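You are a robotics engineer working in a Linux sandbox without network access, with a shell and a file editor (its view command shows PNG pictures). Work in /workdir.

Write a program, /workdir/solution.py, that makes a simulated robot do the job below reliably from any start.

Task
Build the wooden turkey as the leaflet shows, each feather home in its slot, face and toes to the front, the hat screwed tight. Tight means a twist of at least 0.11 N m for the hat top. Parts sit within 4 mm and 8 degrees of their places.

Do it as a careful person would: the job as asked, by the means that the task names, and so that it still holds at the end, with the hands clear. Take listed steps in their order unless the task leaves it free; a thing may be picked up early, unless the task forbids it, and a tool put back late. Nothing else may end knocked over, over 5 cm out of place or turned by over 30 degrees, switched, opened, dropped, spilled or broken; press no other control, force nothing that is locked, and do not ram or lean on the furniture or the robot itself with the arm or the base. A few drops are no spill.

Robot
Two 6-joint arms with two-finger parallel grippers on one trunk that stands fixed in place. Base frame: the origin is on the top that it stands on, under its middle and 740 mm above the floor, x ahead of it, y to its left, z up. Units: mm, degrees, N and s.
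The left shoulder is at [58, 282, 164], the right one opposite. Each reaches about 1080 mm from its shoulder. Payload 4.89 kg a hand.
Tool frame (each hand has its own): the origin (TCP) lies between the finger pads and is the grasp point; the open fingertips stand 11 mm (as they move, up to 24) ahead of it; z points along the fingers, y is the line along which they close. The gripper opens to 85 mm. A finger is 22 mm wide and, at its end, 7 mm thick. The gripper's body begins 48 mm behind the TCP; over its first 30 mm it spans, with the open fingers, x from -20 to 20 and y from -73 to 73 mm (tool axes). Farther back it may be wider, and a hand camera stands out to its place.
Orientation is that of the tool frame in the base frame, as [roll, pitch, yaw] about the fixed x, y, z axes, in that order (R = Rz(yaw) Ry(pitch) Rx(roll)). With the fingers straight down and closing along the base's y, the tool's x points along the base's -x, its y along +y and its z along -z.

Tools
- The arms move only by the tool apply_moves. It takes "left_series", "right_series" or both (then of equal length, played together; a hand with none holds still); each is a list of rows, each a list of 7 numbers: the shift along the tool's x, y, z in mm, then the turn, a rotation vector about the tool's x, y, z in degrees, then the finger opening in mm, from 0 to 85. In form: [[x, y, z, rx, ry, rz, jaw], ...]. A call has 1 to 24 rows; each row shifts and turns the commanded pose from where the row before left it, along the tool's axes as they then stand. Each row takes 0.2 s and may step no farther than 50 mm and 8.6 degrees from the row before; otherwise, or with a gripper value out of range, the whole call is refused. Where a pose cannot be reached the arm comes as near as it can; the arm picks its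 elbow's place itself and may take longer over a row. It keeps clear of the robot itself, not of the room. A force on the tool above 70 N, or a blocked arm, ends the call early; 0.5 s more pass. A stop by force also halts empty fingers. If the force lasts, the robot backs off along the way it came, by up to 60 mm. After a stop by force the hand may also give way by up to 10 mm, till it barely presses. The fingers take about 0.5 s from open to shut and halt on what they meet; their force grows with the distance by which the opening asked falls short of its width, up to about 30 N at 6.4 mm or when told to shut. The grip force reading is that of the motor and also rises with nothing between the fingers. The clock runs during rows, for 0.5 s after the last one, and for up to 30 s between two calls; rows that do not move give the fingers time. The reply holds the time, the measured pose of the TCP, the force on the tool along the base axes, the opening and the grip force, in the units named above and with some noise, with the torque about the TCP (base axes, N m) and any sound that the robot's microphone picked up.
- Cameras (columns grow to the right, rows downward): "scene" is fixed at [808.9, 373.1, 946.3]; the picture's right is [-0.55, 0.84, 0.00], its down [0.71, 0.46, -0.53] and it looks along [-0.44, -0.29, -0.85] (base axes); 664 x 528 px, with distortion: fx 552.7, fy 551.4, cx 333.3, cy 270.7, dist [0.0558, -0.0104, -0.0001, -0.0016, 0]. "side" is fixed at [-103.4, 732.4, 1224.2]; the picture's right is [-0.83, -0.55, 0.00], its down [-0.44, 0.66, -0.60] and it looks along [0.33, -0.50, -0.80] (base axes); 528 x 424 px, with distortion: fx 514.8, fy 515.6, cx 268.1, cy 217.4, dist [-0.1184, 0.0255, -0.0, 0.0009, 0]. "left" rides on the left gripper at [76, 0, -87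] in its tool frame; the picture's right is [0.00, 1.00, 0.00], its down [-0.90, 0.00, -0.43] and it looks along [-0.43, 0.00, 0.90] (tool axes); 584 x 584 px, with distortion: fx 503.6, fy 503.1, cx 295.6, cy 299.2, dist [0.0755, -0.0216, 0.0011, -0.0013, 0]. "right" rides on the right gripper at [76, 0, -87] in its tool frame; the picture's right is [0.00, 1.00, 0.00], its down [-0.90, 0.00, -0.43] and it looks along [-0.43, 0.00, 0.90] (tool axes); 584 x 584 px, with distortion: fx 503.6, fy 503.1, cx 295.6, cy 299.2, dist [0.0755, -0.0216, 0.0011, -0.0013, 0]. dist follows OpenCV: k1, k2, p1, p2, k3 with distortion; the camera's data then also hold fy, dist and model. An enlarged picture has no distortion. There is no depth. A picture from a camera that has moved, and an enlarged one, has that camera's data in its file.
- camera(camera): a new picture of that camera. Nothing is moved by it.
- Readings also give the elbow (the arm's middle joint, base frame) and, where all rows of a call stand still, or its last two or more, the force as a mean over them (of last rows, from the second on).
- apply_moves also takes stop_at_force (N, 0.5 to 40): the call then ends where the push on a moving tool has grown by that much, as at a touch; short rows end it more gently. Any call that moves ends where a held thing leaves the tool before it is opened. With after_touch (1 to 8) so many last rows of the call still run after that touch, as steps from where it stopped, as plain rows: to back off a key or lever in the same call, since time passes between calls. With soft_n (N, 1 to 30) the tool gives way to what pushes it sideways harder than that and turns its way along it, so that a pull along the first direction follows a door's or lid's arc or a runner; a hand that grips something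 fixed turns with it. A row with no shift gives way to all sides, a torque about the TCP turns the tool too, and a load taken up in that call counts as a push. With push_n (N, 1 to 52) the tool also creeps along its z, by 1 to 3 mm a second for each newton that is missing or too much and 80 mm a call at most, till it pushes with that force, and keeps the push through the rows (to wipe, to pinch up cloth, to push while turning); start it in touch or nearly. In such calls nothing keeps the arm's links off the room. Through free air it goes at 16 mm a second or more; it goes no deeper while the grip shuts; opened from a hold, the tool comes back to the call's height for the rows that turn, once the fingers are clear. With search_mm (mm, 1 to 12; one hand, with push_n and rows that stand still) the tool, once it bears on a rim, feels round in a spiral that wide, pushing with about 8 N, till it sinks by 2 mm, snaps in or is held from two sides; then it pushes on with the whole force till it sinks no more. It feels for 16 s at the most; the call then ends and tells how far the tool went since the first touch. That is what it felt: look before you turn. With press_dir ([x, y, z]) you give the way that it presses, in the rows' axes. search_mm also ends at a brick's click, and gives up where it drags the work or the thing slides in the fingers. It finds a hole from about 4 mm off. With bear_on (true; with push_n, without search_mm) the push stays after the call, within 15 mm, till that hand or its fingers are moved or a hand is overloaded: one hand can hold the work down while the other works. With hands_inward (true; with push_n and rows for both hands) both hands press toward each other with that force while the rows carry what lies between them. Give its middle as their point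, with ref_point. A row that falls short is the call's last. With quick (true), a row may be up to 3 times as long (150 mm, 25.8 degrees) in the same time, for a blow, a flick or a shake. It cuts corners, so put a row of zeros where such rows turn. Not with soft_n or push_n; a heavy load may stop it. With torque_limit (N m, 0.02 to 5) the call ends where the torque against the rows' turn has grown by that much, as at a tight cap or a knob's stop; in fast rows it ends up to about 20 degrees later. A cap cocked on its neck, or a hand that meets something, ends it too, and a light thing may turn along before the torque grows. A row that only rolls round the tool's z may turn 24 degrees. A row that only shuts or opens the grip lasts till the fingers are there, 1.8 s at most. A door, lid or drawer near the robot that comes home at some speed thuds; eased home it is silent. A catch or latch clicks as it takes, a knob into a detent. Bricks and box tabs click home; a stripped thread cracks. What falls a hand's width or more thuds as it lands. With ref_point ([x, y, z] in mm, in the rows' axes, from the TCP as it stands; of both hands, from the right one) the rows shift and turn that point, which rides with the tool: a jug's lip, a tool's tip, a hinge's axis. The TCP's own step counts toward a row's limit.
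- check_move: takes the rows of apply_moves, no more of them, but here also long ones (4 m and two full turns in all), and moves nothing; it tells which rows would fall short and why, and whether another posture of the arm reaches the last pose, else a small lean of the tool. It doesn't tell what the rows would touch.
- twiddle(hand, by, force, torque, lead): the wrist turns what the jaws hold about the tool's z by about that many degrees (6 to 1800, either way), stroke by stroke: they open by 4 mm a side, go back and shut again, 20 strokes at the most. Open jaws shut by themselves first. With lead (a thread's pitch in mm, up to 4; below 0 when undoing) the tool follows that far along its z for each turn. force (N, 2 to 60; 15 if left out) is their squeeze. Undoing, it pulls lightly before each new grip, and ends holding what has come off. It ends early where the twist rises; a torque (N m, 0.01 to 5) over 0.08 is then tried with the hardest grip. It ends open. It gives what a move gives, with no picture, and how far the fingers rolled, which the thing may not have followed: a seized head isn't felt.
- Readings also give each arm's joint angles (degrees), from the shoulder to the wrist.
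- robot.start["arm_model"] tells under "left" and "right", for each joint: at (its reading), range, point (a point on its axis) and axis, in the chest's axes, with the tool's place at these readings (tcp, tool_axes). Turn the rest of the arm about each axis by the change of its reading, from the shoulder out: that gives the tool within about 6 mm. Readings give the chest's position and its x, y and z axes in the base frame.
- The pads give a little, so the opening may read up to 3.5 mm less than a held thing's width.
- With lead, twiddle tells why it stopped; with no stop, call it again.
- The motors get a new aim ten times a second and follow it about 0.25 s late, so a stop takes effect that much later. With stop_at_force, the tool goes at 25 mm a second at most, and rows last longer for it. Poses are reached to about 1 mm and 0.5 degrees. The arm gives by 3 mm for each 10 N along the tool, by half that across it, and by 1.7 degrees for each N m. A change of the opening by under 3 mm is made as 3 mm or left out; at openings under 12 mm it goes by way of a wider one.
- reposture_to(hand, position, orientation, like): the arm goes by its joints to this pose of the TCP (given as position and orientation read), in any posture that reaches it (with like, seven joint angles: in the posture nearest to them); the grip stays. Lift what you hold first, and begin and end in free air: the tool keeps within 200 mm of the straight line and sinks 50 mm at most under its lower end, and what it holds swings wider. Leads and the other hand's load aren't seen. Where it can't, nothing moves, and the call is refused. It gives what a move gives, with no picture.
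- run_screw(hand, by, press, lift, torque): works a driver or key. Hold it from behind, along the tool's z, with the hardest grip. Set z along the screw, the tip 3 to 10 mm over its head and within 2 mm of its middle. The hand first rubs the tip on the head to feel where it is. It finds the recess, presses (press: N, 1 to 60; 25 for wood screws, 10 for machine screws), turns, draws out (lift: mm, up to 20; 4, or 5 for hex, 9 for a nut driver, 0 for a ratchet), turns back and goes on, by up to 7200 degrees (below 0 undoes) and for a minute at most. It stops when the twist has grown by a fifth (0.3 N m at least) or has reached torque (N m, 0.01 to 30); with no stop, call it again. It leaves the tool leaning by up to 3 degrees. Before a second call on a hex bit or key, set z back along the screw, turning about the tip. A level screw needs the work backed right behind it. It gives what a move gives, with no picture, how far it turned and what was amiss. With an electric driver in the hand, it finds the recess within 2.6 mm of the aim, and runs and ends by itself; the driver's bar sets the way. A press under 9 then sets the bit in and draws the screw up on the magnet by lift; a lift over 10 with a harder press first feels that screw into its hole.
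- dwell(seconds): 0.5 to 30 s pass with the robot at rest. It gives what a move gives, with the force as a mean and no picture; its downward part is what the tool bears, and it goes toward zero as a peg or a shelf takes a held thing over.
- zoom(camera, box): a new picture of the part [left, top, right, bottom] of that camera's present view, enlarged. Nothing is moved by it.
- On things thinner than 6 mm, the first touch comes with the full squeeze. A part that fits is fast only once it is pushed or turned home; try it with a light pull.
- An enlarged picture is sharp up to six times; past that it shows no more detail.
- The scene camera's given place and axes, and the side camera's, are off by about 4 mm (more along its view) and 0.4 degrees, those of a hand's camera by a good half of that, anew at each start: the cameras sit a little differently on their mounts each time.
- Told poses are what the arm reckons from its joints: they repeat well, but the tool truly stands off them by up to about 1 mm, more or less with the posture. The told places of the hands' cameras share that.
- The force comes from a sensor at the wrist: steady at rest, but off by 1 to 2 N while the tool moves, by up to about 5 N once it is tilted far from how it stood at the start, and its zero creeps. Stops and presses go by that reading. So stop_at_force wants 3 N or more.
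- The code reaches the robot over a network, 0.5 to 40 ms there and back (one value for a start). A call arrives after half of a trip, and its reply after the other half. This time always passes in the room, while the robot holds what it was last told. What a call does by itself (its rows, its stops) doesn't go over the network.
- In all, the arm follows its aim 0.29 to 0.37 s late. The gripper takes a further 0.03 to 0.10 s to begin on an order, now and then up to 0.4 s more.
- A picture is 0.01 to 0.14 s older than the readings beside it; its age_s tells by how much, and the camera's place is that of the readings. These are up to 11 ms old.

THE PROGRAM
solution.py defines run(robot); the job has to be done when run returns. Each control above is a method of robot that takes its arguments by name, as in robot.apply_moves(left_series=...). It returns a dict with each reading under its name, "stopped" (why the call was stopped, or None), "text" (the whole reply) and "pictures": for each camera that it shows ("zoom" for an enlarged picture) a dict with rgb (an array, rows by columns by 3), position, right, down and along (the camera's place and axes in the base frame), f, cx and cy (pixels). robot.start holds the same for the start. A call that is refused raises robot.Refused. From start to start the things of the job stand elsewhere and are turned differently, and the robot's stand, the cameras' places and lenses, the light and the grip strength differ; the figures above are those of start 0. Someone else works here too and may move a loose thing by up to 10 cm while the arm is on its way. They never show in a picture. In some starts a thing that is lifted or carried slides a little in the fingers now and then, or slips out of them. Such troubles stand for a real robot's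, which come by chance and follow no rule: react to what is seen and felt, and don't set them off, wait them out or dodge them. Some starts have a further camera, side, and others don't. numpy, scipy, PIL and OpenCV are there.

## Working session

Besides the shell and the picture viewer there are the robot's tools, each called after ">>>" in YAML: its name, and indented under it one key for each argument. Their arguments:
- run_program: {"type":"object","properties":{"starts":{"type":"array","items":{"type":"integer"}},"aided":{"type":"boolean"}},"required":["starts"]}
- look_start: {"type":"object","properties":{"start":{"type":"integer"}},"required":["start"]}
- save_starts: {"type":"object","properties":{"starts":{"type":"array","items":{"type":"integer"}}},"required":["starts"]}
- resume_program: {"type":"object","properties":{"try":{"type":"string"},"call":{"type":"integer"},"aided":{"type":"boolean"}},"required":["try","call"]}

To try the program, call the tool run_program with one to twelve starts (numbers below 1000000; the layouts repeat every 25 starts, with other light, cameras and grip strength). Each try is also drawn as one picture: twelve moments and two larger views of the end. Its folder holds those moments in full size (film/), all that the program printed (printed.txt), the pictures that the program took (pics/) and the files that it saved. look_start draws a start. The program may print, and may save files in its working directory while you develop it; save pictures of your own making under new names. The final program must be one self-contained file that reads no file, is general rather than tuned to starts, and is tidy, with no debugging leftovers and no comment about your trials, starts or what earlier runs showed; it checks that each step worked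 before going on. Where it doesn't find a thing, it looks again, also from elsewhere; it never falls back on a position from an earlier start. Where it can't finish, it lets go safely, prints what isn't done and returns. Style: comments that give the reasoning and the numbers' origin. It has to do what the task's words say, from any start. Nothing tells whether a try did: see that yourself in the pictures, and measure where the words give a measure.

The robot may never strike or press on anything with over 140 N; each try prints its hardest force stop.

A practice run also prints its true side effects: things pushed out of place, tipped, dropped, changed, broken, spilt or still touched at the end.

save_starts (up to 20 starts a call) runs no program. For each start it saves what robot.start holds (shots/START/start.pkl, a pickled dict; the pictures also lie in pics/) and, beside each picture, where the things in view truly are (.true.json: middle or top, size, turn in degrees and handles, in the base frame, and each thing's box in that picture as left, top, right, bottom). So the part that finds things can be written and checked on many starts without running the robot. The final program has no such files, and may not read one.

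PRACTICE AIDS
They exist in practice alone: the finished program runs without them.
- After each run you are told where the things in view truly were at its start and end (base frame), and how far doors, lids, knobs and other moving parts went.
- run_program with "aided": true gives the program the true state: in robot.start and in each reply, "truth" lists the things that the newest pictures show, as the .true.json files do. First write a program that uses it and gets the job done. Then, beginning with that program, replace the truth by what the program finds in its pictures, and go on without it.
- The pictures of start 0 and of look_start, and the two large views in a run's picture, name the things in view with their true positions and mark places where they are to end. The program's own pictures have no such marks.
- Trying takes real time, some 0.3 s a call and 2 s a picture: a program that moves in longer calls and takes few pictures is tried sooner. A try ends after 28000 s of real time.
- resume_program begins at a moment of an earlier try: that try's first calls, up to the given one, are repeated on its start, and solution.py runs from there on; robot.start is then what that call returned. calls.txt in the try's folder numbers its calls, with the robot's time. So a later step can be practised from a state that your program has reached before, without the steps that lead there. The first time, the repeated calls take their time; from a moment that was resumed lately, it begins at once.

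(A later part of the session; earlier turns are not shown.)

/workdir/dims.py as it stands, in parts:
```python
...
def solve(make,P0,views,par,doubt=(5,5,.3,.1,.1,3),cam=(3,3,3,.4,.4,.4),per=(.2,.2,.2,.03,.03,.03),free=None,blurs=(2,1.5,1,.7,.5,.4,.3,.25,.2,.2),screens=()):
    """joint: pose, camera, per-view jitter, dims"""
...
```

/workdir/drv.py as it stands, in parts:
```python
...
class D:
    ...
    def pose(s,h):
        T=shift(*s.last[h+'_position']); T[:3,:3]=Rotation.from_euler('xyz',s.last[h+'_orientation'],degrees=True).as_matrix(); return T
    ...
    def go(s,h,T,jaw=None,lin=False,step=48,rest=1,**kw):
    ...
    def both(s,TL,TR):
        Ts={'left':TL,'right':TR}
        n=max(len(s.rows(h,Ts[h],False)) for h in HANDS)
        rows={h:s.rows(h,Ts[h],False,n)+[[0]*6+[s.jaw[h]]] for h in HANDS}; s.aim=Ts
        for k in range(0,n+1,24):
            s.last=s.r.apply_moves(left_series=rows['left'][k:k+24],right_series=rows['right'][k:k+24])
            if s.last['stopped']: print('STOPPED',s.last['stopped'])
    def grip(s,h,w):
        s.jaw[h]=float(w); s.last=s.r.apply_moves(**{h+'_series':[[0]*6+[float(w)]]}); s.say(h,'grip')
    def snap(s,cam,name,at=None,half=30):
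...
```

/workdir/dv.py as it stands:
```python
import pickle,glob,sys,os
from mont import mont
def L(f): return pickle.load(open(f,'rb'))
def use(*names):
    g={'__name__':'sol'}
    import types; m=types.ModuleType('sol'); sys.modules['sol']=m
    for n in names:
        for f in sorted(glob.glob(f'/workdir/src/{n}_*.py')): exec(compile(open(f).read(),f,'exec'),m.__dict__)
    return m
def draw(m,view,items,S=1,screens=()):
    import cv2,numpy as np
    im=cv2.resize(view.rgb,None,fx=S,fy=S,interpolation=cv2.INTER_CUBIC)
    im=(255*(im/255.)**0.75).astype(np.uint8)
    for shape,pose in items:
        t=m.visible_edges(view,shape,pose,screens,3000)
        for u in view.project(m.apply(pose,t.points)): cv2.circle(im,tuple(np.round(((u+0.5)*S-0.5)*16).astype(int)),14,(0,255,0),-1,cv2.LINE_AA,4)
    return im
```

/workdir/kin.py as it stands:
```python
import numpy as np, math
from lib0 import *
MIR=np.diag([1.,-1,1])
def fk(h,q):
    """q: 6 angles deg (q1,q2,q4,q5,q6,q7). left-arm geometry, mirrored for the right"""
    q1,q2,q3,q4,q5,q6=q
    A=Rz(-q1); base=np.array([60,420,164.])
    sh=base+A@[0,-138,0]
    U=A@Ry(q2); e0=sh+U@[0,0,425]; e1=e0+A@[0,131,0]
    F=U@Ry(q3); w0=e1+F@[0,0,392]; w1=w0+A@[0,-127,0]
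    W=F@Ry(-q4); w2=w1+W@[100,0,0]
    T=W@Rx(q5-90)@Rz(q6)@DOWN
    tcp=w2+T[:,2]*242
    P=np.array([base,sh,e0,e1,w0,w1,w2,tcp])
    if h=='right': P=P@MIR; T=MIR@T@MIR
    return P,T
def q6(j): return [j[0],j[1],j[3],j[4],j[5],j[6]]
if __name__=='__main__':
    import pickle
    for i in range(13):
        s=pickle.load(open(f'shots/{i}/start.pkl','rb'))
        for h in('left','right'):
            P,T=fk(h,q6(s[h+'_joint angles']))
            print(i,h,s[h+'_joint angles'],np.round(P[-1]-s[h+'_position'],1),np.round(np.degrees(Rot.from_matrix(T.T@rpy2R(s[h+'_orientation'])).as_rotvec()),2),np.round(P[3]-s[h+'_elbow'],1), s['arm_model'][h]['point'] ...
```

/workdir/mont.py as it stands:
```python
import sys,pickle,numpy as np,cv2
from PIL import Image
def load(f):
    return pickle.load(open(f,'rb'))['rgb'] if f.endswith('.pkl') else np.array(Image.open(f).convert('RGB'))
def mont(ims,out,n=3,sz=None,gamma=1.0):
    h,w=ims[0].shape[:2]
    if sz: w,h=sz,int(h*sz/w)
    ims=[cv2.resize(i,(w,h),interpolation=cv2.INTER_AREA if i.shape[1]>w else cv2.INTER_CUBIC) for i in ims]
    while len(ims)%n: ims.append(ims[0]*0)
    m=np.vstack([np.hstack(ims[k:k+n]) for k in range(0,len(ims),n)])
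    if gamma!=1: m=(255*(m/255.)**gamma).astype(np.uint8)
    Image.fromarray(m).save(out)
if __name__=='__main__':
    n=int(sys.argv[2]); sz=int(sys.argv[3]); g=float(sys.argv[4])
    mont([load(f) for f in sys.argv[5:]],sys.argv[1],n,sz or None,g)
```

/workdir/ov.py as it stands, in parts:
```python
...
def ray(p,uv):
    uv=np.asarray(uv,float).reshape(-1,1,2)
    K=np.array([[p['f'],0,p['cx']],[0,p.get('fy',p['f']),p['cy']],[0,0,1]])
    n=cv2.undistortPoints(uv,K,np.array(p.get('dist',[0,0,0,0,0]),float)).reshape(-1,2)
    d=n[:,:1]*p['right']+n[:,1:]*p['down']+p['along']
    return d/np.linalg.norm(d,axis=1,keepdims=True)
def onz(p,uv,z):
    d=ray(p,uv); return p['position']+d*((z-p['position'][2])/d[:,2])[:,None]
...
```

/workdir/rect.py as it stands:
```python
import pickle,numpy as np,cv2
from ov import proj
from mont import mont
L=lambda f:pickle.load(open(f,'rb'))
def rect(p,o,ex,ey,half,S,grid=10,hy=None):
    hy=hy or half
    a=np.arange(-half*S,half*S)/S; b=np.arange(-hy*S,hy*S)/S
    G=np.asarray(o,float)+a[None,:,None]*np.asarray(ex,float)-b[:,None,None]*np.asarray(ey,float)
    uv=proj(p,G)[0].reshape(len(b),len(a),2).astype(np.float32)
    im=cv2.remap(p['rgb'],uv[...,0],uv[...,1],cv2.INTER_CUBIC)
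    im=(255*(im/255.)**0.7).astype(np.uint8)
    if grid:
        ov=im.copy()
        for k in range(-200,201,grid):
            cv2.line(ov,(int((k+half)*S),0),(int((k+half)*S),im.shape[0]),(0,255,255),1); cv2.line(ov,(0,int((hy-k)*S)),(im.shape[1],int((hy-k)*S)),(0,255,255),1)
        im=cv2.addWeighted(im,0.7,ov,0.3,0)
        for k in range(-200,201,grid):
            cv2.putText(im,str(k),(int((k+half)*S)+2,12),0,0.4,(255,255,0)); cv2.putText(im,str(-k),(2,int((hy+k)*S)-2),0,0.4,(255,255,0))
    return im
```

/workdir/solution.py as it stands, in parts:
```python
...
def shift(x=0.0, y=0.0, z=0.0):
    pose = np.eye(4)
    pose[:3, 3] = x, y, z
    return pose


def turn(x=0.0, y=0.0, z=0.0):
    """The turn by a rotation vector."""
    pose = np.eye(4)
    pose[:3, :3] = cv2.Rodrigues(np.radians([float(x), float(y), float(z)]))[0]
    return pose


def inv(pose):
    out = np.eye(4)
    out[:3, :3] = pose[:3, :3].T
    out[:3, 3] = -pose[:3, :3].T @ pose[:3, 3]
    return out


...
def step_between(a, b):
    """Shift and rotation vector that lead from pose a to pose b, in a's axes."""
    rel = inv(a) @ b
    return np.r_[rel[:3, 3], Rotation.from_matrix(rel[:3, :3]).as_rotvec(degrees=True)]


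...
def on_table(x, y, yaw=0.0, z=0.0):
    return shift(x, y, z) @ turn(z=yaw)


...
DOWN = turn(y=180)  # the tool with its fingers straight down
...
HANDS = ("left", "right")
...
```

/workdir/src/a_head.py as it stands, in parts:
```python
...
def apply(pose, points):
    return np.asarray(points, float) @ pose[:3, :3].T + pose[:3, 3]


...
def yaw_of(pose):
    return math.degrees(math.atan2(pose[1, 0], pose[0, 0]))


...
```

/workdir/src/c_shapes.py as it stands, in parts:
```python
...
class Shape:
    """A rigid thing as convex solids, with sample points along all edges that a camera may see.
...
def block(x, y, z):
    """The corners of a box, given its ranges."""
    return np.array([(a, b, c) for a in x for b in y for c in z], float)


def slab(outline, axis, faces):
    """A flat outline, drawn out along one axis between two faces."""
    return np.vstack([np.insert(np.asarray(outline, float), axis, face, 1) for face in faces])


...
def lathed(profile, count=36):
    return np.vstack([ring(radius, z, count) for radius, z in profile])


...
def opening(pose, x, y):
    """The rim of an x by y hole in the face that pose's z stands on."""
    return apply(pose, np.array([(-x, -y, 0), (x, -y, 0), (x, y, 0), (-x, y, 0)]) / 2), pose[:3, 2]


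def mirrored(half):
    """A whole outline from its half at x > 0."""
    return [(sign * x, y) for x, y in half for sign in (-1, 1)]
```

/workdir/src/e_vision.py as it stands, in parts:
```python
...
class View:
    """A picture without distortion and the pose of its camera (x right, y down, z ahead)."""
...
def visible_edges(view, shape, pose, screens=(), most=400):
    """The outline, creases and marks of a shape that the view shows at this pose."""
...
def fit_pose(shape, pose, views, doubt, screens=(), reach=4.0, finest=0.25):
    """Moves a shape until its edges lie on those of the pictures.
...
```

View /workdir/v/a.png

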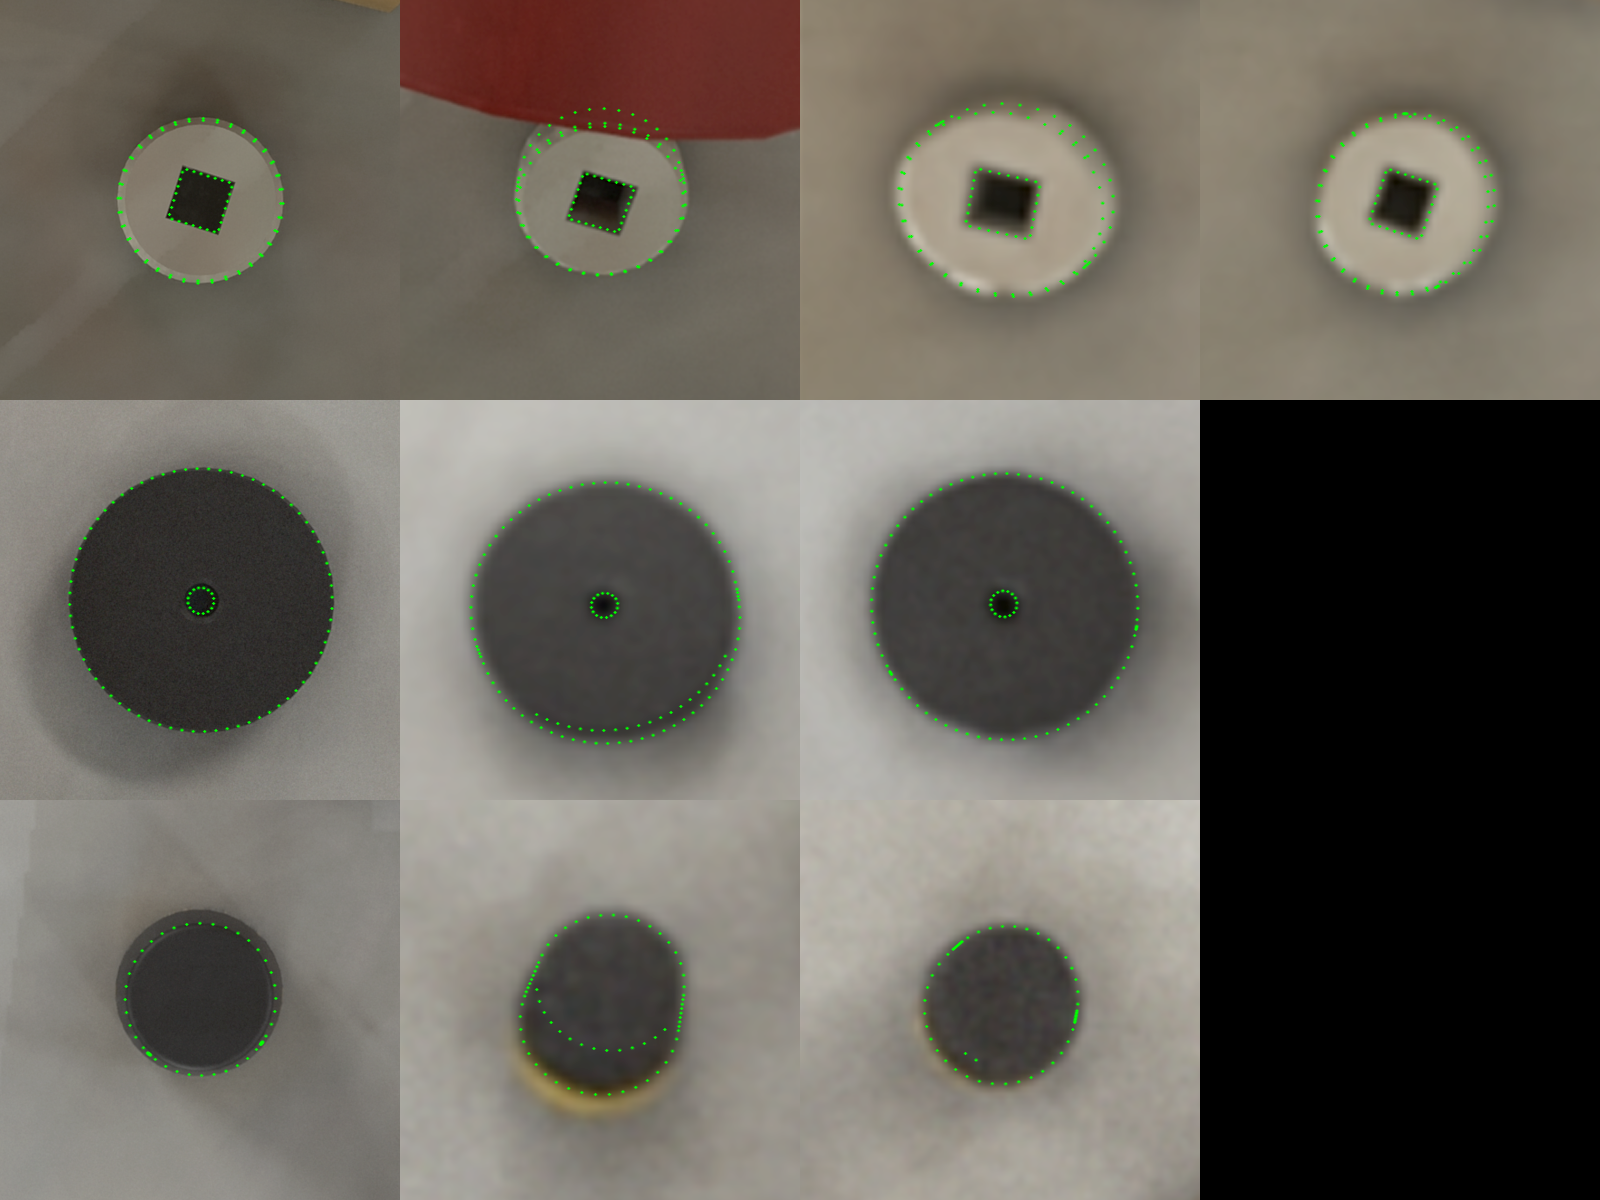

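```bash
cd /workdir && cat > src/d_things.py <<'E'


# ---------------------------------------------------------------- the kit
# All sizes were measured in enlarged pictures of the parts.

BASE_TOP, HUB_RADIUS, POST_Y, SHOULDER_TOP, STUD_TOP = 20.0, 70.0, -43.0, 142.0, 163.0
BACK_ROW, FRONT_ROW = 63.0, 27.0
QUILL = 31.0
HOLE = 10.8  # the square holes; the post is 10 mm wide


def slot_pose(row, angle):
    """A slot's mouth in the stand's frame (x across, y to the back); its z points out of it."""
    return shift(0, row, BASE_TOP) @ turn(y=angle) @ shift(z=HUB_RADIUS)


def stand_shape():
    base = np.vstack([block((-110, 110), (-90, 90), (1.5, BASE_TOP - 1.5)),
                      block((-108.5, 108.5), (-88.5, 88.5), (0, BASE_TOP))])
    arc = [slot_pose(0, angle)[[0, 2], 3] for angle in range(-90, 91, 5)]
    post = block((-5, 5), (POST_Y - 5, POST_Y + 5), (BASE_TOP, SHOULDER_TOP))
    stud = lathed([(2.9, SHOULDER_TOP), (2.9, STUD_TOP - 1), (1.9, STUD_TOP)], 12) + [0, POST_Y, 0]
    slots = [opening(slot_pose(row, angle) @ shift(z=-0.1), 10.4, 8.4)
             for row, last in ((BACK_ROW, 54), (FRONT_ROW, 45)) for angle in range(-last, last + 1, 18)]
    return Shape([base, slab(arc, 1, (13, 77)), post, stud], slots, pitch=3.0)


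def feather_shape(length, width):
    """Its origin is the quill's tip, z runs up the feather and y through it."""
    blade = [(5 + (width / 2 - 5) * wide if wide > 0 else 2, QUILL + (length - QUILL) * up)
             for up, wide in ((0.16, 0.32), (0.4, 0.71), (0.55, 0.91), (0.71, 1), (0.81, 0.96),
                              (0.9, 0.68), (0.97, 0.27), (1, 0))]
    quill = [(3.5, 0), (5, 1.5), (5, QUILL)]
    return Shape([slab(mirrored(half), 1, (-4, 4)) for half in (blade + quill[2:], quill)])


def finger_reach(opening):
    """How far the fingertips stand ahead of the TCP: they swing on links 57.5 mm long."""
    return math.sqrt(57.5 ** 2 - (opening / 2 - 5.5) ** 2) - 33


def pads_shape(opening):
    tip = finger_reach(opening)
    half = [(8 + 3 * math.cos(a), tip - 3 + 3 * math.sin(a)) for a in np.radians([0, 30, 60, 90])]
    outline = mirrored(half + [(11, tip - 37.5)])
    return Shape([slab(outline, 1, (side * opening / 2, side * (opening / 2 + 6.3))) for side in (-1, 1)], pitch=1.0)
E
cat > drv2.py <<'E'
np.set_printoptions(precision=2,suppress=True,linewidth=160)
class E(D):
    C={h:np.eye(4) for h in HANDS}; k=0
    def view(s,h,at=None,half=30,name=None):
        s.k+=1
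        p=s.snap(h,name or f'p{s.k:02d}',at,half); v=View(p); v.pose=v.pose@s.C[h]; return v
    def calib(s,h):
        T=s.pose(h); w=s.last[h+'_grip_width']
        v=s.view(h,T[:3,3],55); f=fit_pose(pads_shape(w),T,[v],[2,2,2,.2,.2,.2],reach=3,finest=.15)
        s.C[h]=inv(v.pose)@T@inv(f.pose)@v.pose; print('calib',h,step_between(np.eye(4),s.C[h]),round(f.match,2))
    def mv(s,h,rows,**kw):
        s.last=s.r.apply_moves(**{h+'_series':[[float(x) for x in r]+[s.jaw[h]] for r in rows]},**kw)
    def rel(s,h,ref,tag=''):
        T=s.pose(h); print(tag,s.last['time'],step_between(ref,T),'F',T[:3,:3].T@s.last[h+'_contact_force'],'T',T[:3,:3].T@s.last[h+'_torque'],s.last[h+'_grip_width'],s.last['stopped'],[l for l in s.last['text'].split('\n') if not l.startswith(('left','right','chest','time','head','truth'))])
E
cat > x1.py <<'E'
def run(robot):
    d=E(robot); d.quiet=1; h='left'
    up={}
    for a in HANDS:
        T=d.aim[a].copy(); T[2,3]=450; up[a]=T
    d.both(up['left'],up['right'])
    d.both(on_table(330,100,0,400)@DOWN,on_table(420,-380,0,450)@DOWN); d.go(h,d.aim[h],jaw=30,rest=4)
    d.calib(h)
    ST=stand_shape(); P=on_table(190,20,-90); FL=feather_shape(135,36)
    for (x,y),ang,side in[((274,225),0,1),((275,169),54,1)]:
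        F=on_table(x,y,-88,7)
        G=shift(z=130)@DOWN
        if side<0: G=G@turn(z=180)
        d.go(h,F@shift(z=110)@G,jaw=30,rest=3)
        v=d.view(h,F[:3,3]+[0,0,90],70); f=fit_pose(FL,F,[v],[3,3,.5,.7,.7,2],reach=3); print('feather',step_between(F,f.pose),f.match)
        F=f.pose
        d.go(h,F@G,lin=True,rest=2); d.rel(h,F@G,'at'); d.grip(h,0); d.rel(h,F@G,'gripped')
        d.go(h,F@shift(z=150)@G,lin=True)
        SL=slot_pose(63,ang)
        d.go(h,P@SL@shift(z=80)@G); d.go(h,P@SL@shift(z=12)@G,lin=True,rest=3)
        for it in range(2):
            T=d.pose(h); v=d.view(h,(P@SL)[:3,3],70)
            f=fit_pose(FL,T@inv(G),[v],[1,.5,1,.7,1,1],[(pads_shape(8),T)],reach=2,finest=.15); Gm=inv(f.pose)@T
            s=fit_pose(ST,P,[v],[3,3,1,.2,.2,2],[(FL,f.pose)],reach=3,finest=.15)
            print('held',step_between(T@inv(G),f.pose),round(f.match,2),'stand',step_between(P,s.pose),round(s.match,2),'tip',step_between(s.pose@SL,f.pose))
            P=s.pose
            if it==0: d.go(h,P@SL@shift(z=4)@Gm,lin=True,rest=3)
        ref=P@SL@Gm; d.rel(h,ref,'pre')
        for i in range(8):
            d.mv(h,[[0,0,5,0,0,0],[0]*6,[0]*6],stop_at_force=6); d.rel(h,ref,'in')
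            if d.last['stopped']: break
        d.view(h,(P@SL)[:3,3],70)
        for pn in(8,15,25):
            d.mv(h,[[0]*6]*8,push_n=pn,**({'search_mm':3} if pn==8 and step_between(ref,d.pose(h))[2]<3 else {})); d.rel(h,ref,f'push{pn}')
        v=d.view(h,(P@SL)[:3,3],70); s=fit_pose(ST,P,[v],[3,3,1,.2,.2,2],reach=3,finest=.15); print('stand',step_between(P,s.pose),s.match)
        d.aim[h]=d.pose(h); d.grip(h,30); d.rel(h,ref,'open')
        d.go(h,d.aim[h]@shift(z=-70),lin=True,rest=2); d.view(h)
        d.go(h,on_table(300,150,-90,380)@DOWN)
E
cat src/[a-e]_*.py drv.py drv2.py x1.py > solution.py
```

```text
(no output)
```

>>> run_program:
  starts: [3]

```text
start 3: the program ran to its end; ended at 66 s after 49 calls; force stops 0; side effects: none; picture: runs/011_start3/film.png
truly, at the start (base frame, mm): turkey stand middle [190.0, 20.0, 81.0], turned -90.0 degrees; red feather middle [275.0, 169.0, 75.0], turned -88.0 degrees; orange feather middle [271.0, 337.0, 75.0], turned -88.0 degrees; yellow feather middle [337.0, 255.0, 75.0], turned -88.0 degrees; green feather middle [274.0, 225.0, 75.0], turned -88.0 degrees; yellow feather middle [338.0, 199.0, 75.0], turned -88.0 degrees; orange feather middle [272.0, 281.0, 75.0], turned -88.0 degrees; red feather middle [336.0, 311.0, 75.0], turned -88.0 degrees; purple feather middle [328.0, -201.0, 51.0], turned -89.0 degrees; cream feather middle [264.0, -178.0, 51.0], turned -89.0 degrees; blue feather middle [327.0, -153.0, 51.0], turned -89.0 degrees; blue feather middle [263.0, -130.0, 51.0], turned -89.0 degrees; cream feather middle [329.0, -249.0, 51.0], turned -89.0 degrees; purple feather middle [265.0, -226.0, 51.0], turned -89.0 degrees; orange feet middle [-5.0, 137.0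, 5.0], turned -5.0 degrees; turkey body middle [194.0, -263.0, 28.0], turned 171.0 degrees
truly, at the end (base frame, mm): turkey stand middle [189.0, 34.0, 81.0], turned -87.0 degrees; red feather middle [252.0, -99.0, 40.0], turned -91.0 degrees; orange feather middle [271.0, 338.0, 75.0], turned -89.0 degrees; yellow feather middle [337.0, 256.0, 75.0], turned -89.0 degrees; green feather middle [252.0, 37.0, 136.0], turned -87.0 degrees; yellow feather middle [337.0, 200.0, 75.0], turned -89.0 degrees; orange feather middle [272.0, 282.0, 75.0], turned -89.0 degrees; red feather middle [336.0, 311.0, 75.0], turned -89.0 degrees; purple feather middle [328.0, -201.0, 51.0], turned -89.0 degrees; cream feather middle [264.0, -178.0, 51.0], turned -89.0 degrees; blue feather middle [327.0, -153.0, 51.0], turned -89.0 degrees; blue feather middle [263.0, -130.0, 51.0], turned -89.0 degrees; cream feather middle [329.0, -249.0, 51.0], turned -89.0 degrees; purple feather middle [265.0, -226.0, 51.0], turned -89.0 degrees; orange feet middle [-5.0, 137.0, 5.0], turned -5.0 degrees; turkey body middle [194.0, -263.0, 28.0], turned 171.0 degrees
as far along as the tool got"]
push8 28.0 [-0.21  0.34 19.37  0.15  0.33  0.11] F [ 0.91 -0.44 -5.9 ] T [ 0.07  0.02 -0.02] 8.0 None []
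push15 30.3 [-0.01  0.34 19.37 -0.05  0.23  0.11] F [  1.    -0.45 -13.1 ] T [ 0.09  0.09 -0.01] 8.0 None []
push25 32.6 [-0.61  0.54 19.47 -0.05  0.13  0.11] F [  1.36  -1.19 -24.9 ] T [0.11 0.13 0.01] 8.0 None []
stand [ 0.12 -0.41  0.08 -0.02 -0.02 -0.02] 0.7017803602905307
grip left 34.1 [254.0, 19.1, 197.3] [-179.7, 0.0, 90.0] F [0.0, 0.1, 0.6] T [-0.03, 0.0, 0.01] w 30.1 
open 34.1 [-0.71  0.54 19.47  0.05  0.23  0.11] F [ 0.1 -0.  -0.6] T [-0.   -0.03 -0.01] 30.1 None []
feather [ 0.63  0.96 -0.41  0.08 -0.06 -0.32] 0.6703685430443312
at 41.0 [ 1.52 -1.57  8.89  0.08  0.36 -0.12] F [ 0.2   0.21 -0.8 ] T [ 0.02 -0.04 -0.01] 30.1 None []
grip left 42.1 [274.2, 170.0, 127.7] [180.0, -0.3, 91.8] F [0.4, -0.2, 0.8] T [0.04, 0.02, 0.0] w 8.0 
gripped 42.1 [ 1.52 -1.57  8.89  0.08  0.36 -0.12] F [-0.21  0.39 -0.8 ] T [0.02 0.04 0.  ] 8.0 None []
held [ 1.37  0.15  0.55  0.    0.91 -0.08] 0.71 stand [-2.42 -0.49  0.01  0.04 -0.1   0.17] 0.7 tip [10.72 -0.8   7.74  0.03  1.09 -0.37]
held [ 0.9   0.17  0.22  0.03  1.25 -0.35] 0.71 stand [ 0.17 -0.04  0.16 -0.   -0.08 -0.  ] 0.71 tip [ 7.18 -1.63 -3.3  -0.35  0.61 -0.35]
pre 50.5 [-8.48 -0.88  3.45  0.35  0.61  0.34] F [-0.34 -0.51 -0.62] T [-0.1  -0.01  0.03] 8.0 None []
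in 51.8 [-8.08 -0.87  6.79  0.33  0.51  0.29] F [-0.16 -0.85 -5.23] T [-0.13 -0.01  0.03] 8.0 None []
in 52.8 [-8.16 -0.77  6.85  0.35  0.61  0.34] F [ 0.1  -0.91 -1.19] T [-0.16 -0.06  0.02] 8.0 stopped in row 2 (left hand): the force on the tool changed by as much as was asked; the commanded pose now lies on the row's line, as far along as the tool got ["stopped in row 2 (left hand): the force on the tool changed by as much as was asked; the commanded pose now lies on the row's line, as far along as the tool got"]
push8 55.1 [-8.16 -0.97  6.85  0.33  0.51  0.29] F [ 0.42 -0.77 -8.29] T [-0.13 -0.01  0.01] 8.0 None []
push15 57.4 [-7.32 -0.86  7.46  0.23  0.41  0.29] F [ -0.24  -0.8  -14.68] T [-0.15  0.04  0.02] 8.0 None []
push25 59.7 [-7.33 -0.42 22.16  0.13  0.81  0.29] F [  0.99  -0.37 -13.15] T [-0.26  0.21  0.03] 8.0 None []
stand [-0.2  -0.09 -0.96  0.04 -0.11  2.4 ] 0.21142732123012992
grip left 61.2 [252.7, -124.7, 118.1] [-179.7, -53.6, 90.0] F [-0.9, -0.7, 0.3] T [-0.02, -0.07, -0.16] w 29.4 
open 61.2 [-7.55 -0.52 22.2   0.13  0.81  0.29] F [-0.17 -0.9  -0.74] T [-0.17 -0.02  0.04] 29.4 None []
```

```bash
cd /workdir && head -14 runs/011_start3/printed.txt | cut -c1-260; python3 mont.py v/a.png 4 400 0.8 runs/011_start3/p0[1-8].pkl
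```

```text
calib left [0.48 1.37 0.4  0.15 0.02 0.05] 0.57
feather [-0.09  0.3  -0.33  0.06  0.37 -0.68] 0.6801528375337149
at 11.2 [ 0.23  0.22  0.27  0.06 -0.27 -0.08] F [-0.01  0.5  -0.7 ] T [ 0.08 -0.01  0.  ] 29.4 None []
grip left 12.3 [273.5, 224.9, 136.4] [179.9, -0.6, 91.4] F [0.3, 0.2, 1.0] T [0.01, 0.03, 0.0] w 8.0 
gripped 12.3 [ 0.66 -0.67  0.27 -0.04  0.23 -0.08] F [ 0.2   0.31 -1.  ] T [0.03 0.01 0.  ] 8.0 None []
held [ 0.77  0.38  0.12  0.02  0.29 -0.19] 0.82 stand [ 0.85  0.33 -2.75 -0.19  0.19 -0.08] 0.81 tip [-1.22  0.46 14.48  0.42  0.09 -0.11]
held [ 0.48  0.66  0.23  0.08  0.45 -0.21] 0.84 stand [-0.19  0.03 -0.05  0.02  0.02 -0.01] 0.81 tip [-0.45 -0.46  3.62 -0.05  0.23 -0.11]
pre 19.3 [-0.1  -0.36 -3.63  0.05  0.23  0.11] F [ 0.1 -0.  -0.4] T [0. 0. 0.] 8.0 None []
in 20.7 [-0.18 -0.14  1.47  0.05  0.33  0.11] F [ 0.2  0.1 -0.5] T [ 0.01 -0.01 -0.01] 8.0 None []
in 22.0 [-0.06 -0.22  6.47  0.05  0.33  0.11] F [ 0.4  0.4 -0.6] T [ 0.05 -0.05 -0.02] 8.0 None []
in 23.3 [ 0.26 -0.09 11.27  0.05  0.23  0.11] F [ 0.   0.3 -0.6] T [ 0.06 -0.01  0.  ] 8.0 None []
in 24.6 [ 0.18 -0.17 16.47  0.05  0.23  0.11] F [ 0.2 -0.  -0.6] T [-0.   -0.03  0.  ] 8.0 None []
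in 25.7 [ 0.09  0.14 19.27  0.05  0.33  0.11] F [ 0.5 -0.  -0.8] T [-0.01 -0.05 -0.01] 8.0 stopped in row 3 (left hand): the force on the tool changed by as much as was asked; the commanded pose now lies on the row's line, as far along as the tool got ["stoppe
push8 28.0 [-0.21  0.34 19.37  0.15  0.33  0.11] F [ 0.91 -0.44 -5.9 ] T [ 0.07  0.02 -0.02] 8.0 None []
```

View /workdir/v/a.png

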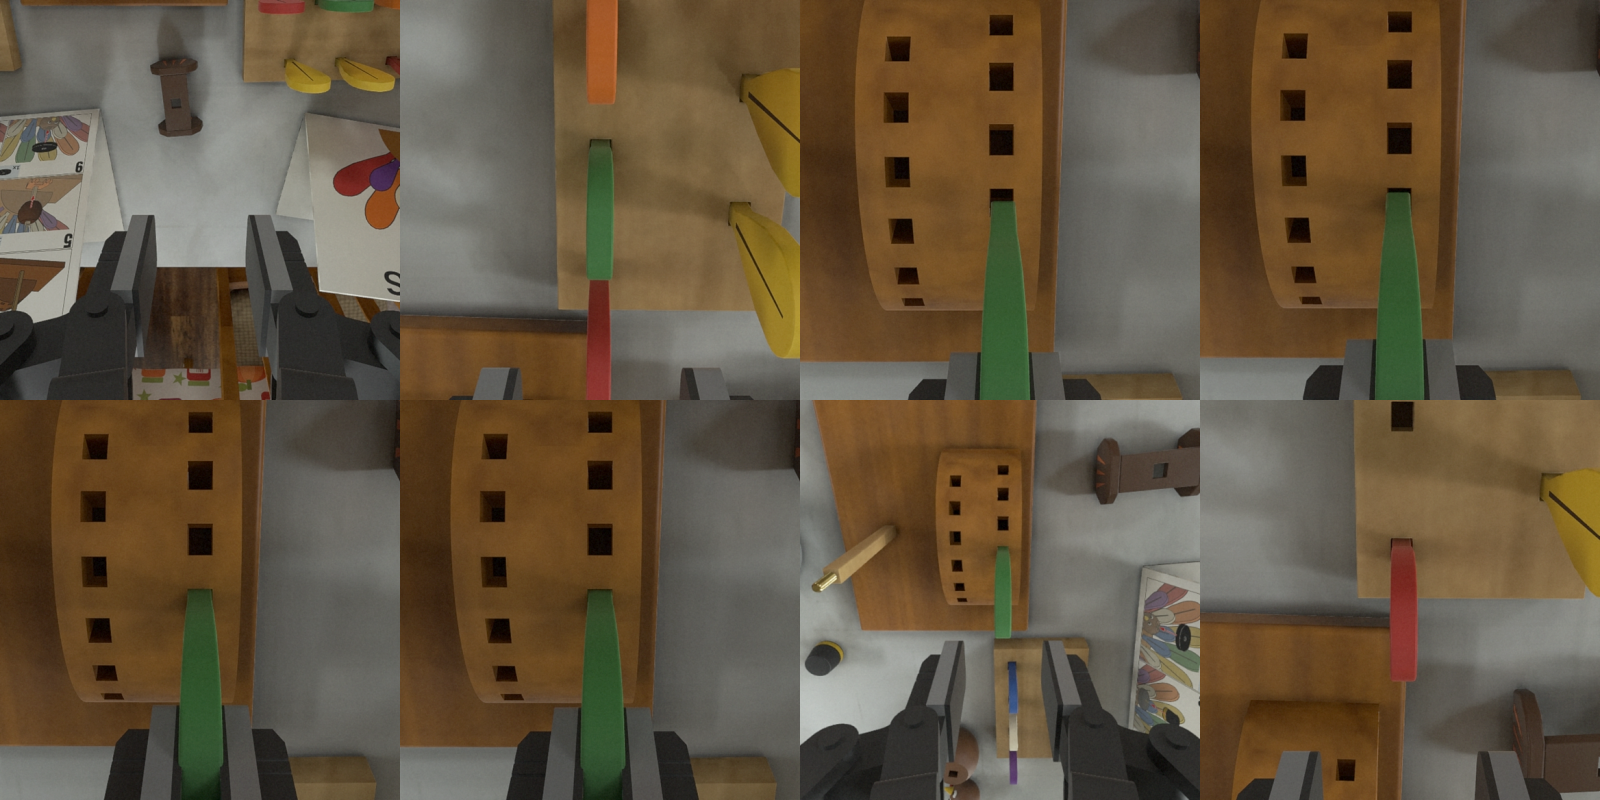

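```bash
cd /workdir && python3 mont.py v/a.png 3 584 0.8 runs/009_start3/{right1,right3,left1,left3}.pkl runs/009_start5/{right1,right3}.pkl; ls shots/3/pics; python3 - <<'E'
from dv import *
mont([L(f'shots/{s}/start.pkl')['pictures']['scene']['rgb'] for s in (0,2,5,7,9,11)],'v/b.png',3,600,0.8)
E
```

```text
000_left.json
000_left.png
000_left.true.json
000_right.json
000_right.png
000_right.true.json
000_scene.json
000_scene.png
000_scene.true.json
000_side.json
000_side.png
000_side.true.json
```

View /workdir/v/a.png

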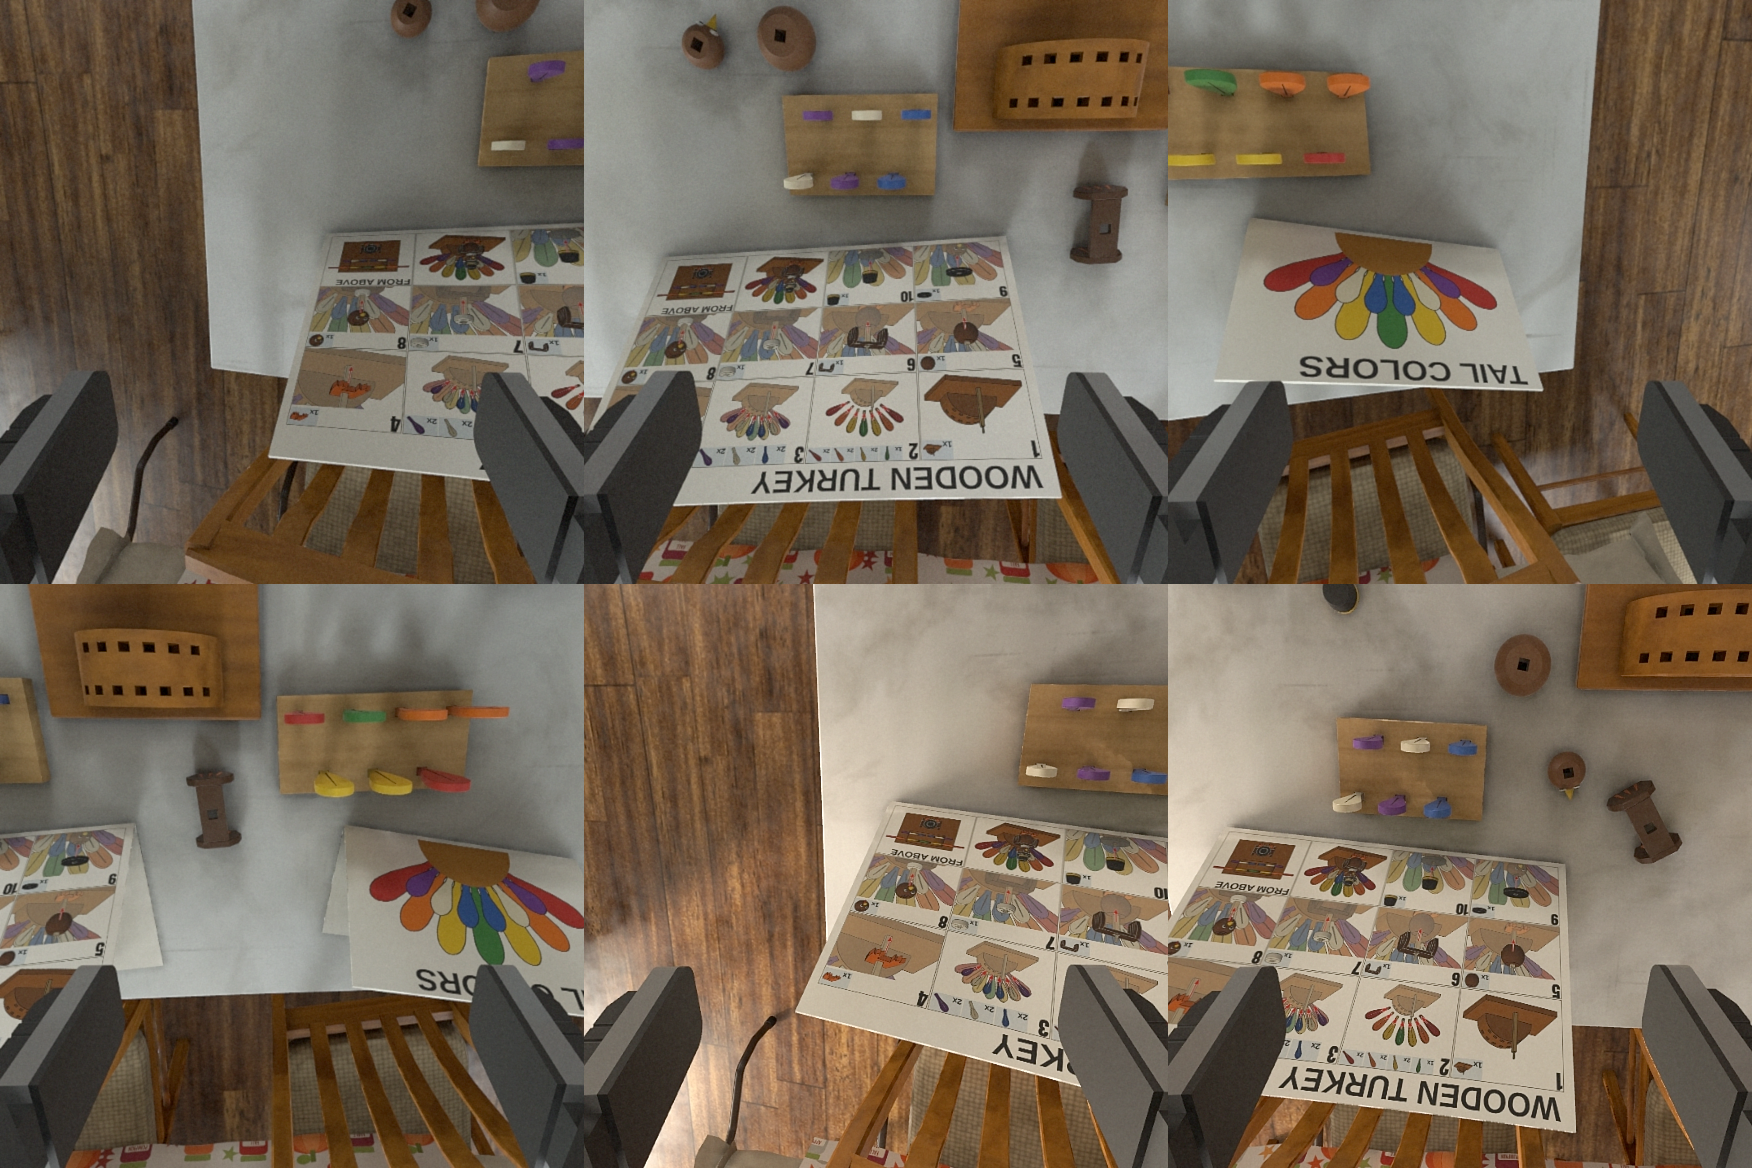

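View /workdir/v/b.png

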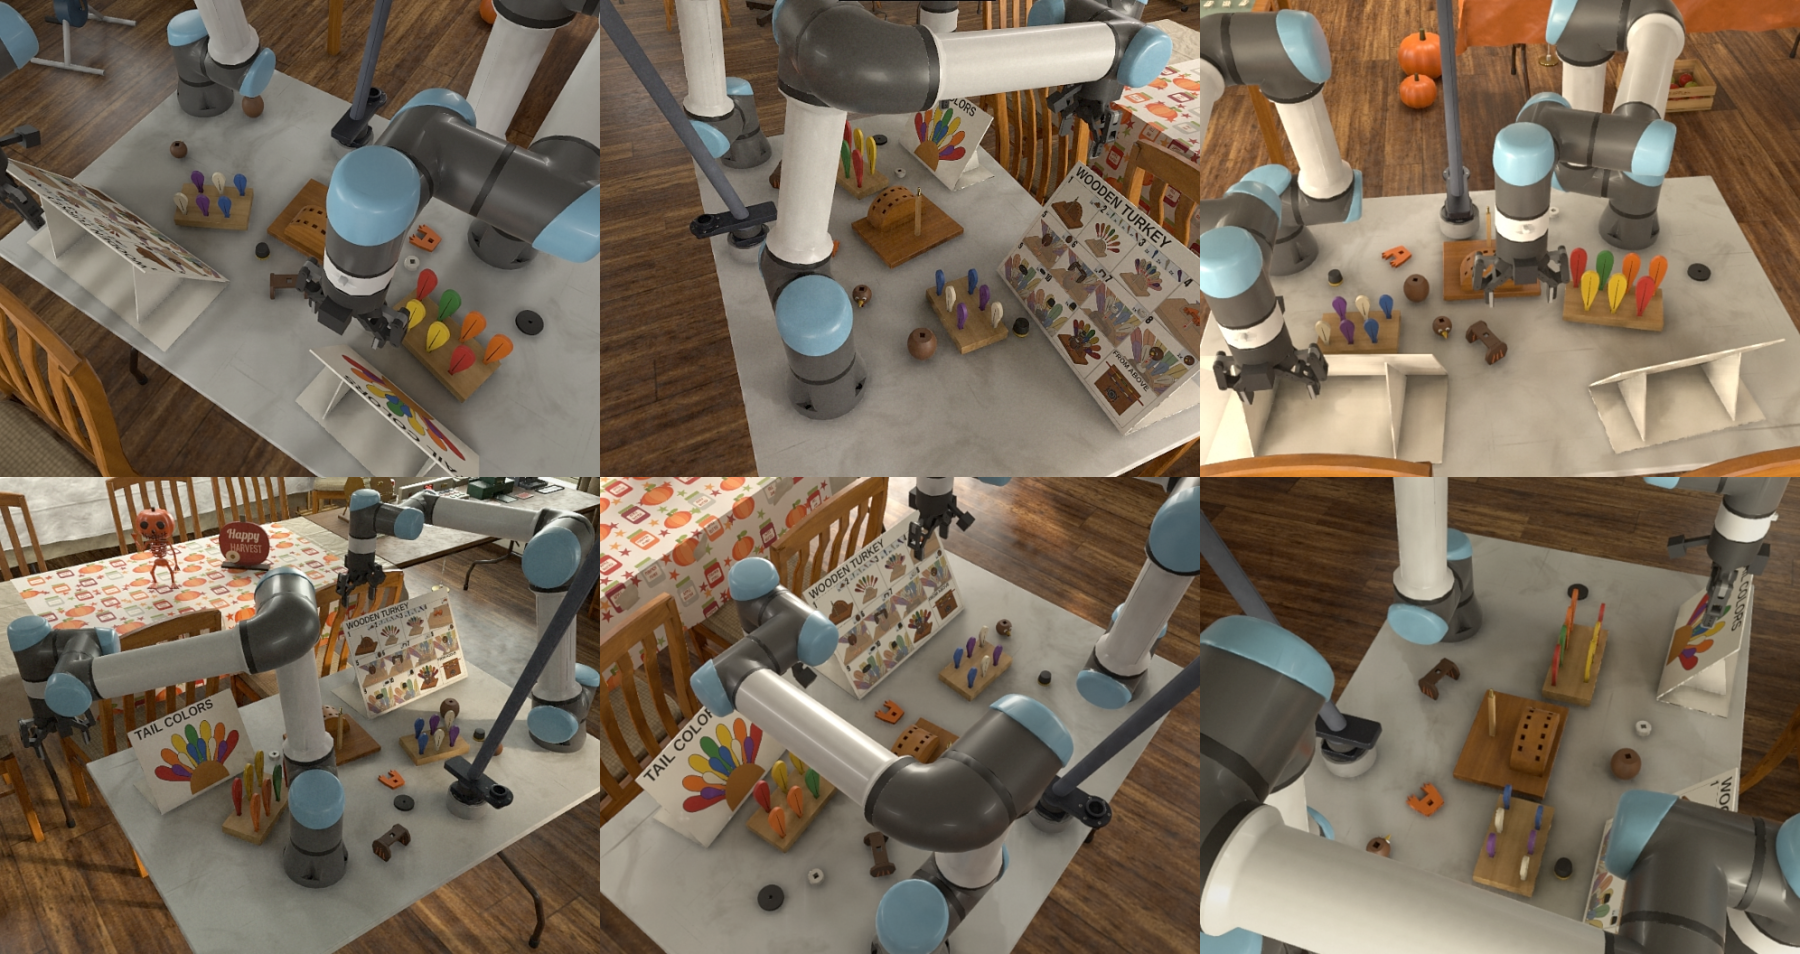

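```bash
cd /workdir && cat > t8.py <<'E'
from dims import *
from ov import onz,ray
ims=[]
def card(W,H,D):
    return Shape([np.vstack([block((0,3),(-W/2,W/2),(2,2)),block((D,D+2),(-W/2,W/2),(H,H))])],pitch=6.)
for f,a,b,t,H in[('right3',(421,236),(85,255),(476,498),280),('left1',(327,249),(82,218),(374,390),200)]:
    p=L(f'runs/009_start3/{f}.pkl'); A,B=onz(p,[a,b],2); W=np.linalg.norm(A-B); u=(A-B)/W
    d=ray(p,t)[0]; s=((A-p['position'])@u)/(d@u); T=p['position']+s*d
    P=on_table(*((A+B)/2)[:2],math.degrees(math.atan2(u[1],u[0]))-90); Tl=apply(inv(P),T); print(W,Tl,P[:3,3],yaw_of(P))
    views=[View(L(g)) for g in sorted(glob.glob('runs/009_start3/*.pkl'))]+[View(L('shots/3/start.pkl')['pictures'][c]) for c in('scene','side')]
    p0=dict(W=W,H=Tl[2],D=Tl[0]); views=[v for v in views if len(visible_edges(v,card(**p0),P).points)>30]
    par,P,_,_=solve(card,P,views,p0,cam=(.3,.3,.3,.05,.05,.05),per=(2,2,2,.2,.2,.2),blurs=(6,5,4,3,3,2,2,1.5,1,1))
    ims+=[cv2.resize(draw(m,v,[(card(**par),P)]),(440,440)) for v in views[:4]]
mont(ims,'v/a.png',4)
E
python3 t8.py
```

```text
414.20477635827774 [153.89 207.1  263.4 ] [ 410.96 -225.32    0.  ] 4.368398246142262
{'W': 412.17, 'H': 265.21, 'D': 149.86}
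pose [ 1.58 -1.37  0.04  0.01  0.    0.29] cam [-0.06 -0.05  0.07  0.01 -0.02  0.02] match [0.39 0.4  0.54 0.71 0.6  0.7  0.19 0.77 0.76]
295.11291325806116 [106.87 147.56 199.96] [428.68 373.9    0.  ] -9.510732528704139
{'W': 299.25, 'H': 196.87, 'D': 107.82}
pose [-1.28 -0.87  0.    0.02 -0.   -0.21] cam [-0.06  0.02 -0.04  0.   -0.02 -0.01] match [0.56 0.64 0.56 0.59 0.62 0.46]
```

View /workdir/v/a.png

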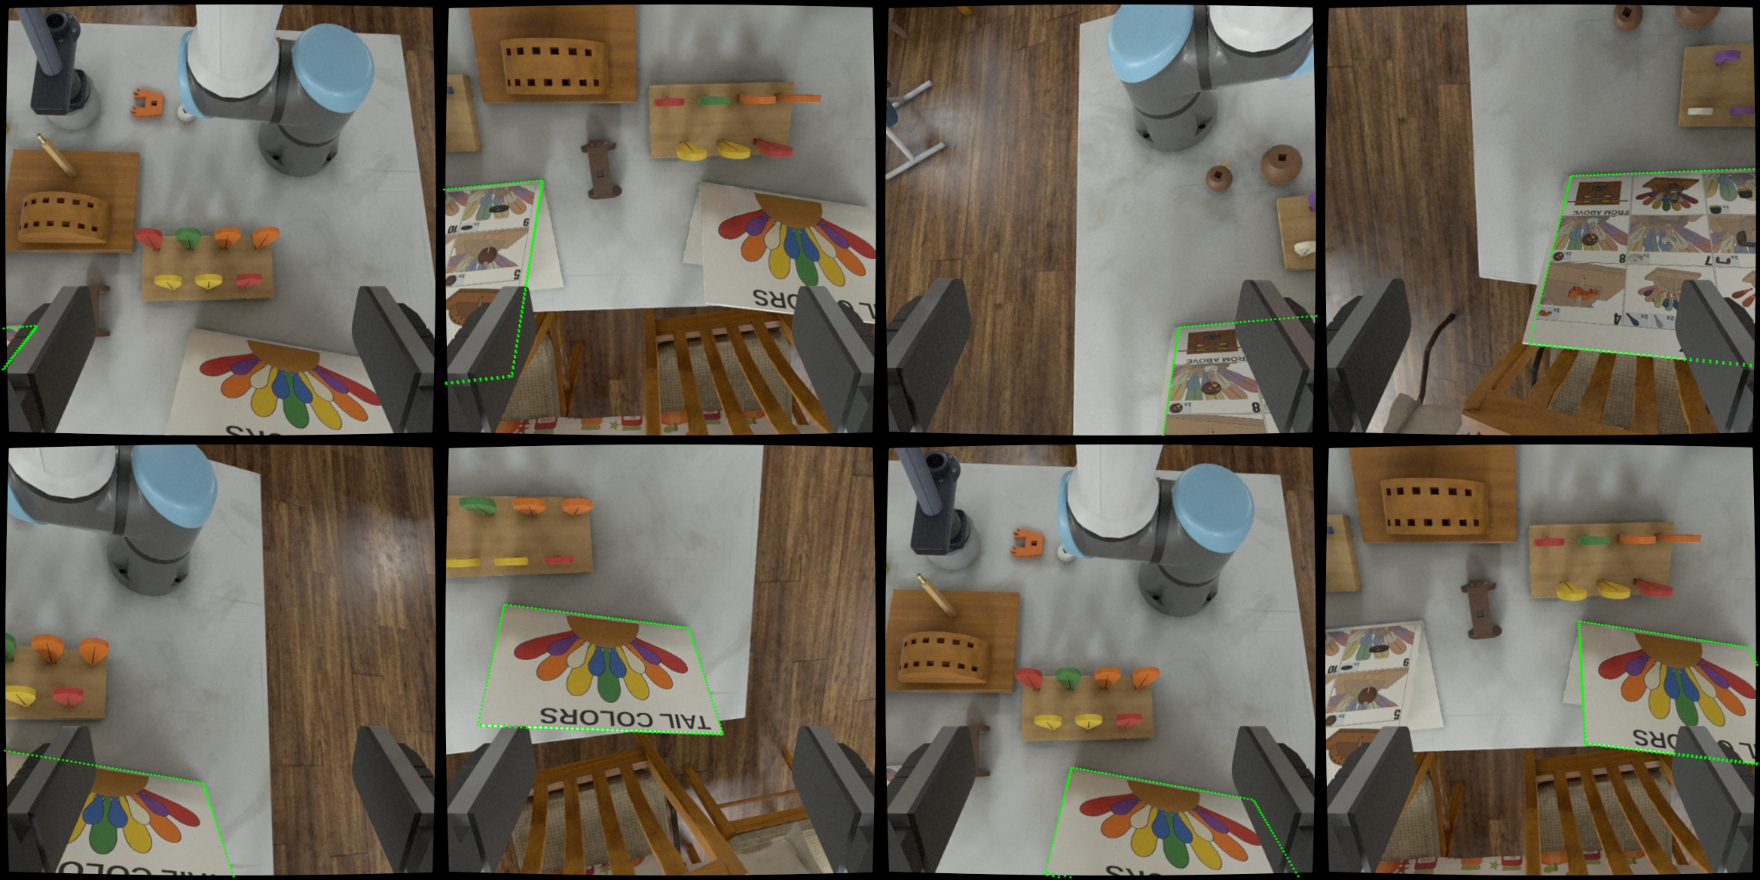

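```bash
cd /workdir && cat > t9.py <<'E'
from rect import *
ims=[]
for f,o,yaw,W,Ln in[('right3',(412,-227,2),4.6,420,305),('left1',(427,373,2),-9.7,300,225)]:
    p=L(f'runs/009_start3/{f}.pkl'); a=np.radians(yaw); ex=np.array([np.sin(a),-np.cos(a),0]); ey=np.array([.5*np.cos(a),.5*np.sin(a),.866])
    ims.append(rect(p,np.array(o)+ey*150,ex,ey,220,2,50,160))
mont(ims,'v/a.png',2)
E
python3 t9.py
```

```text
(no output)
```

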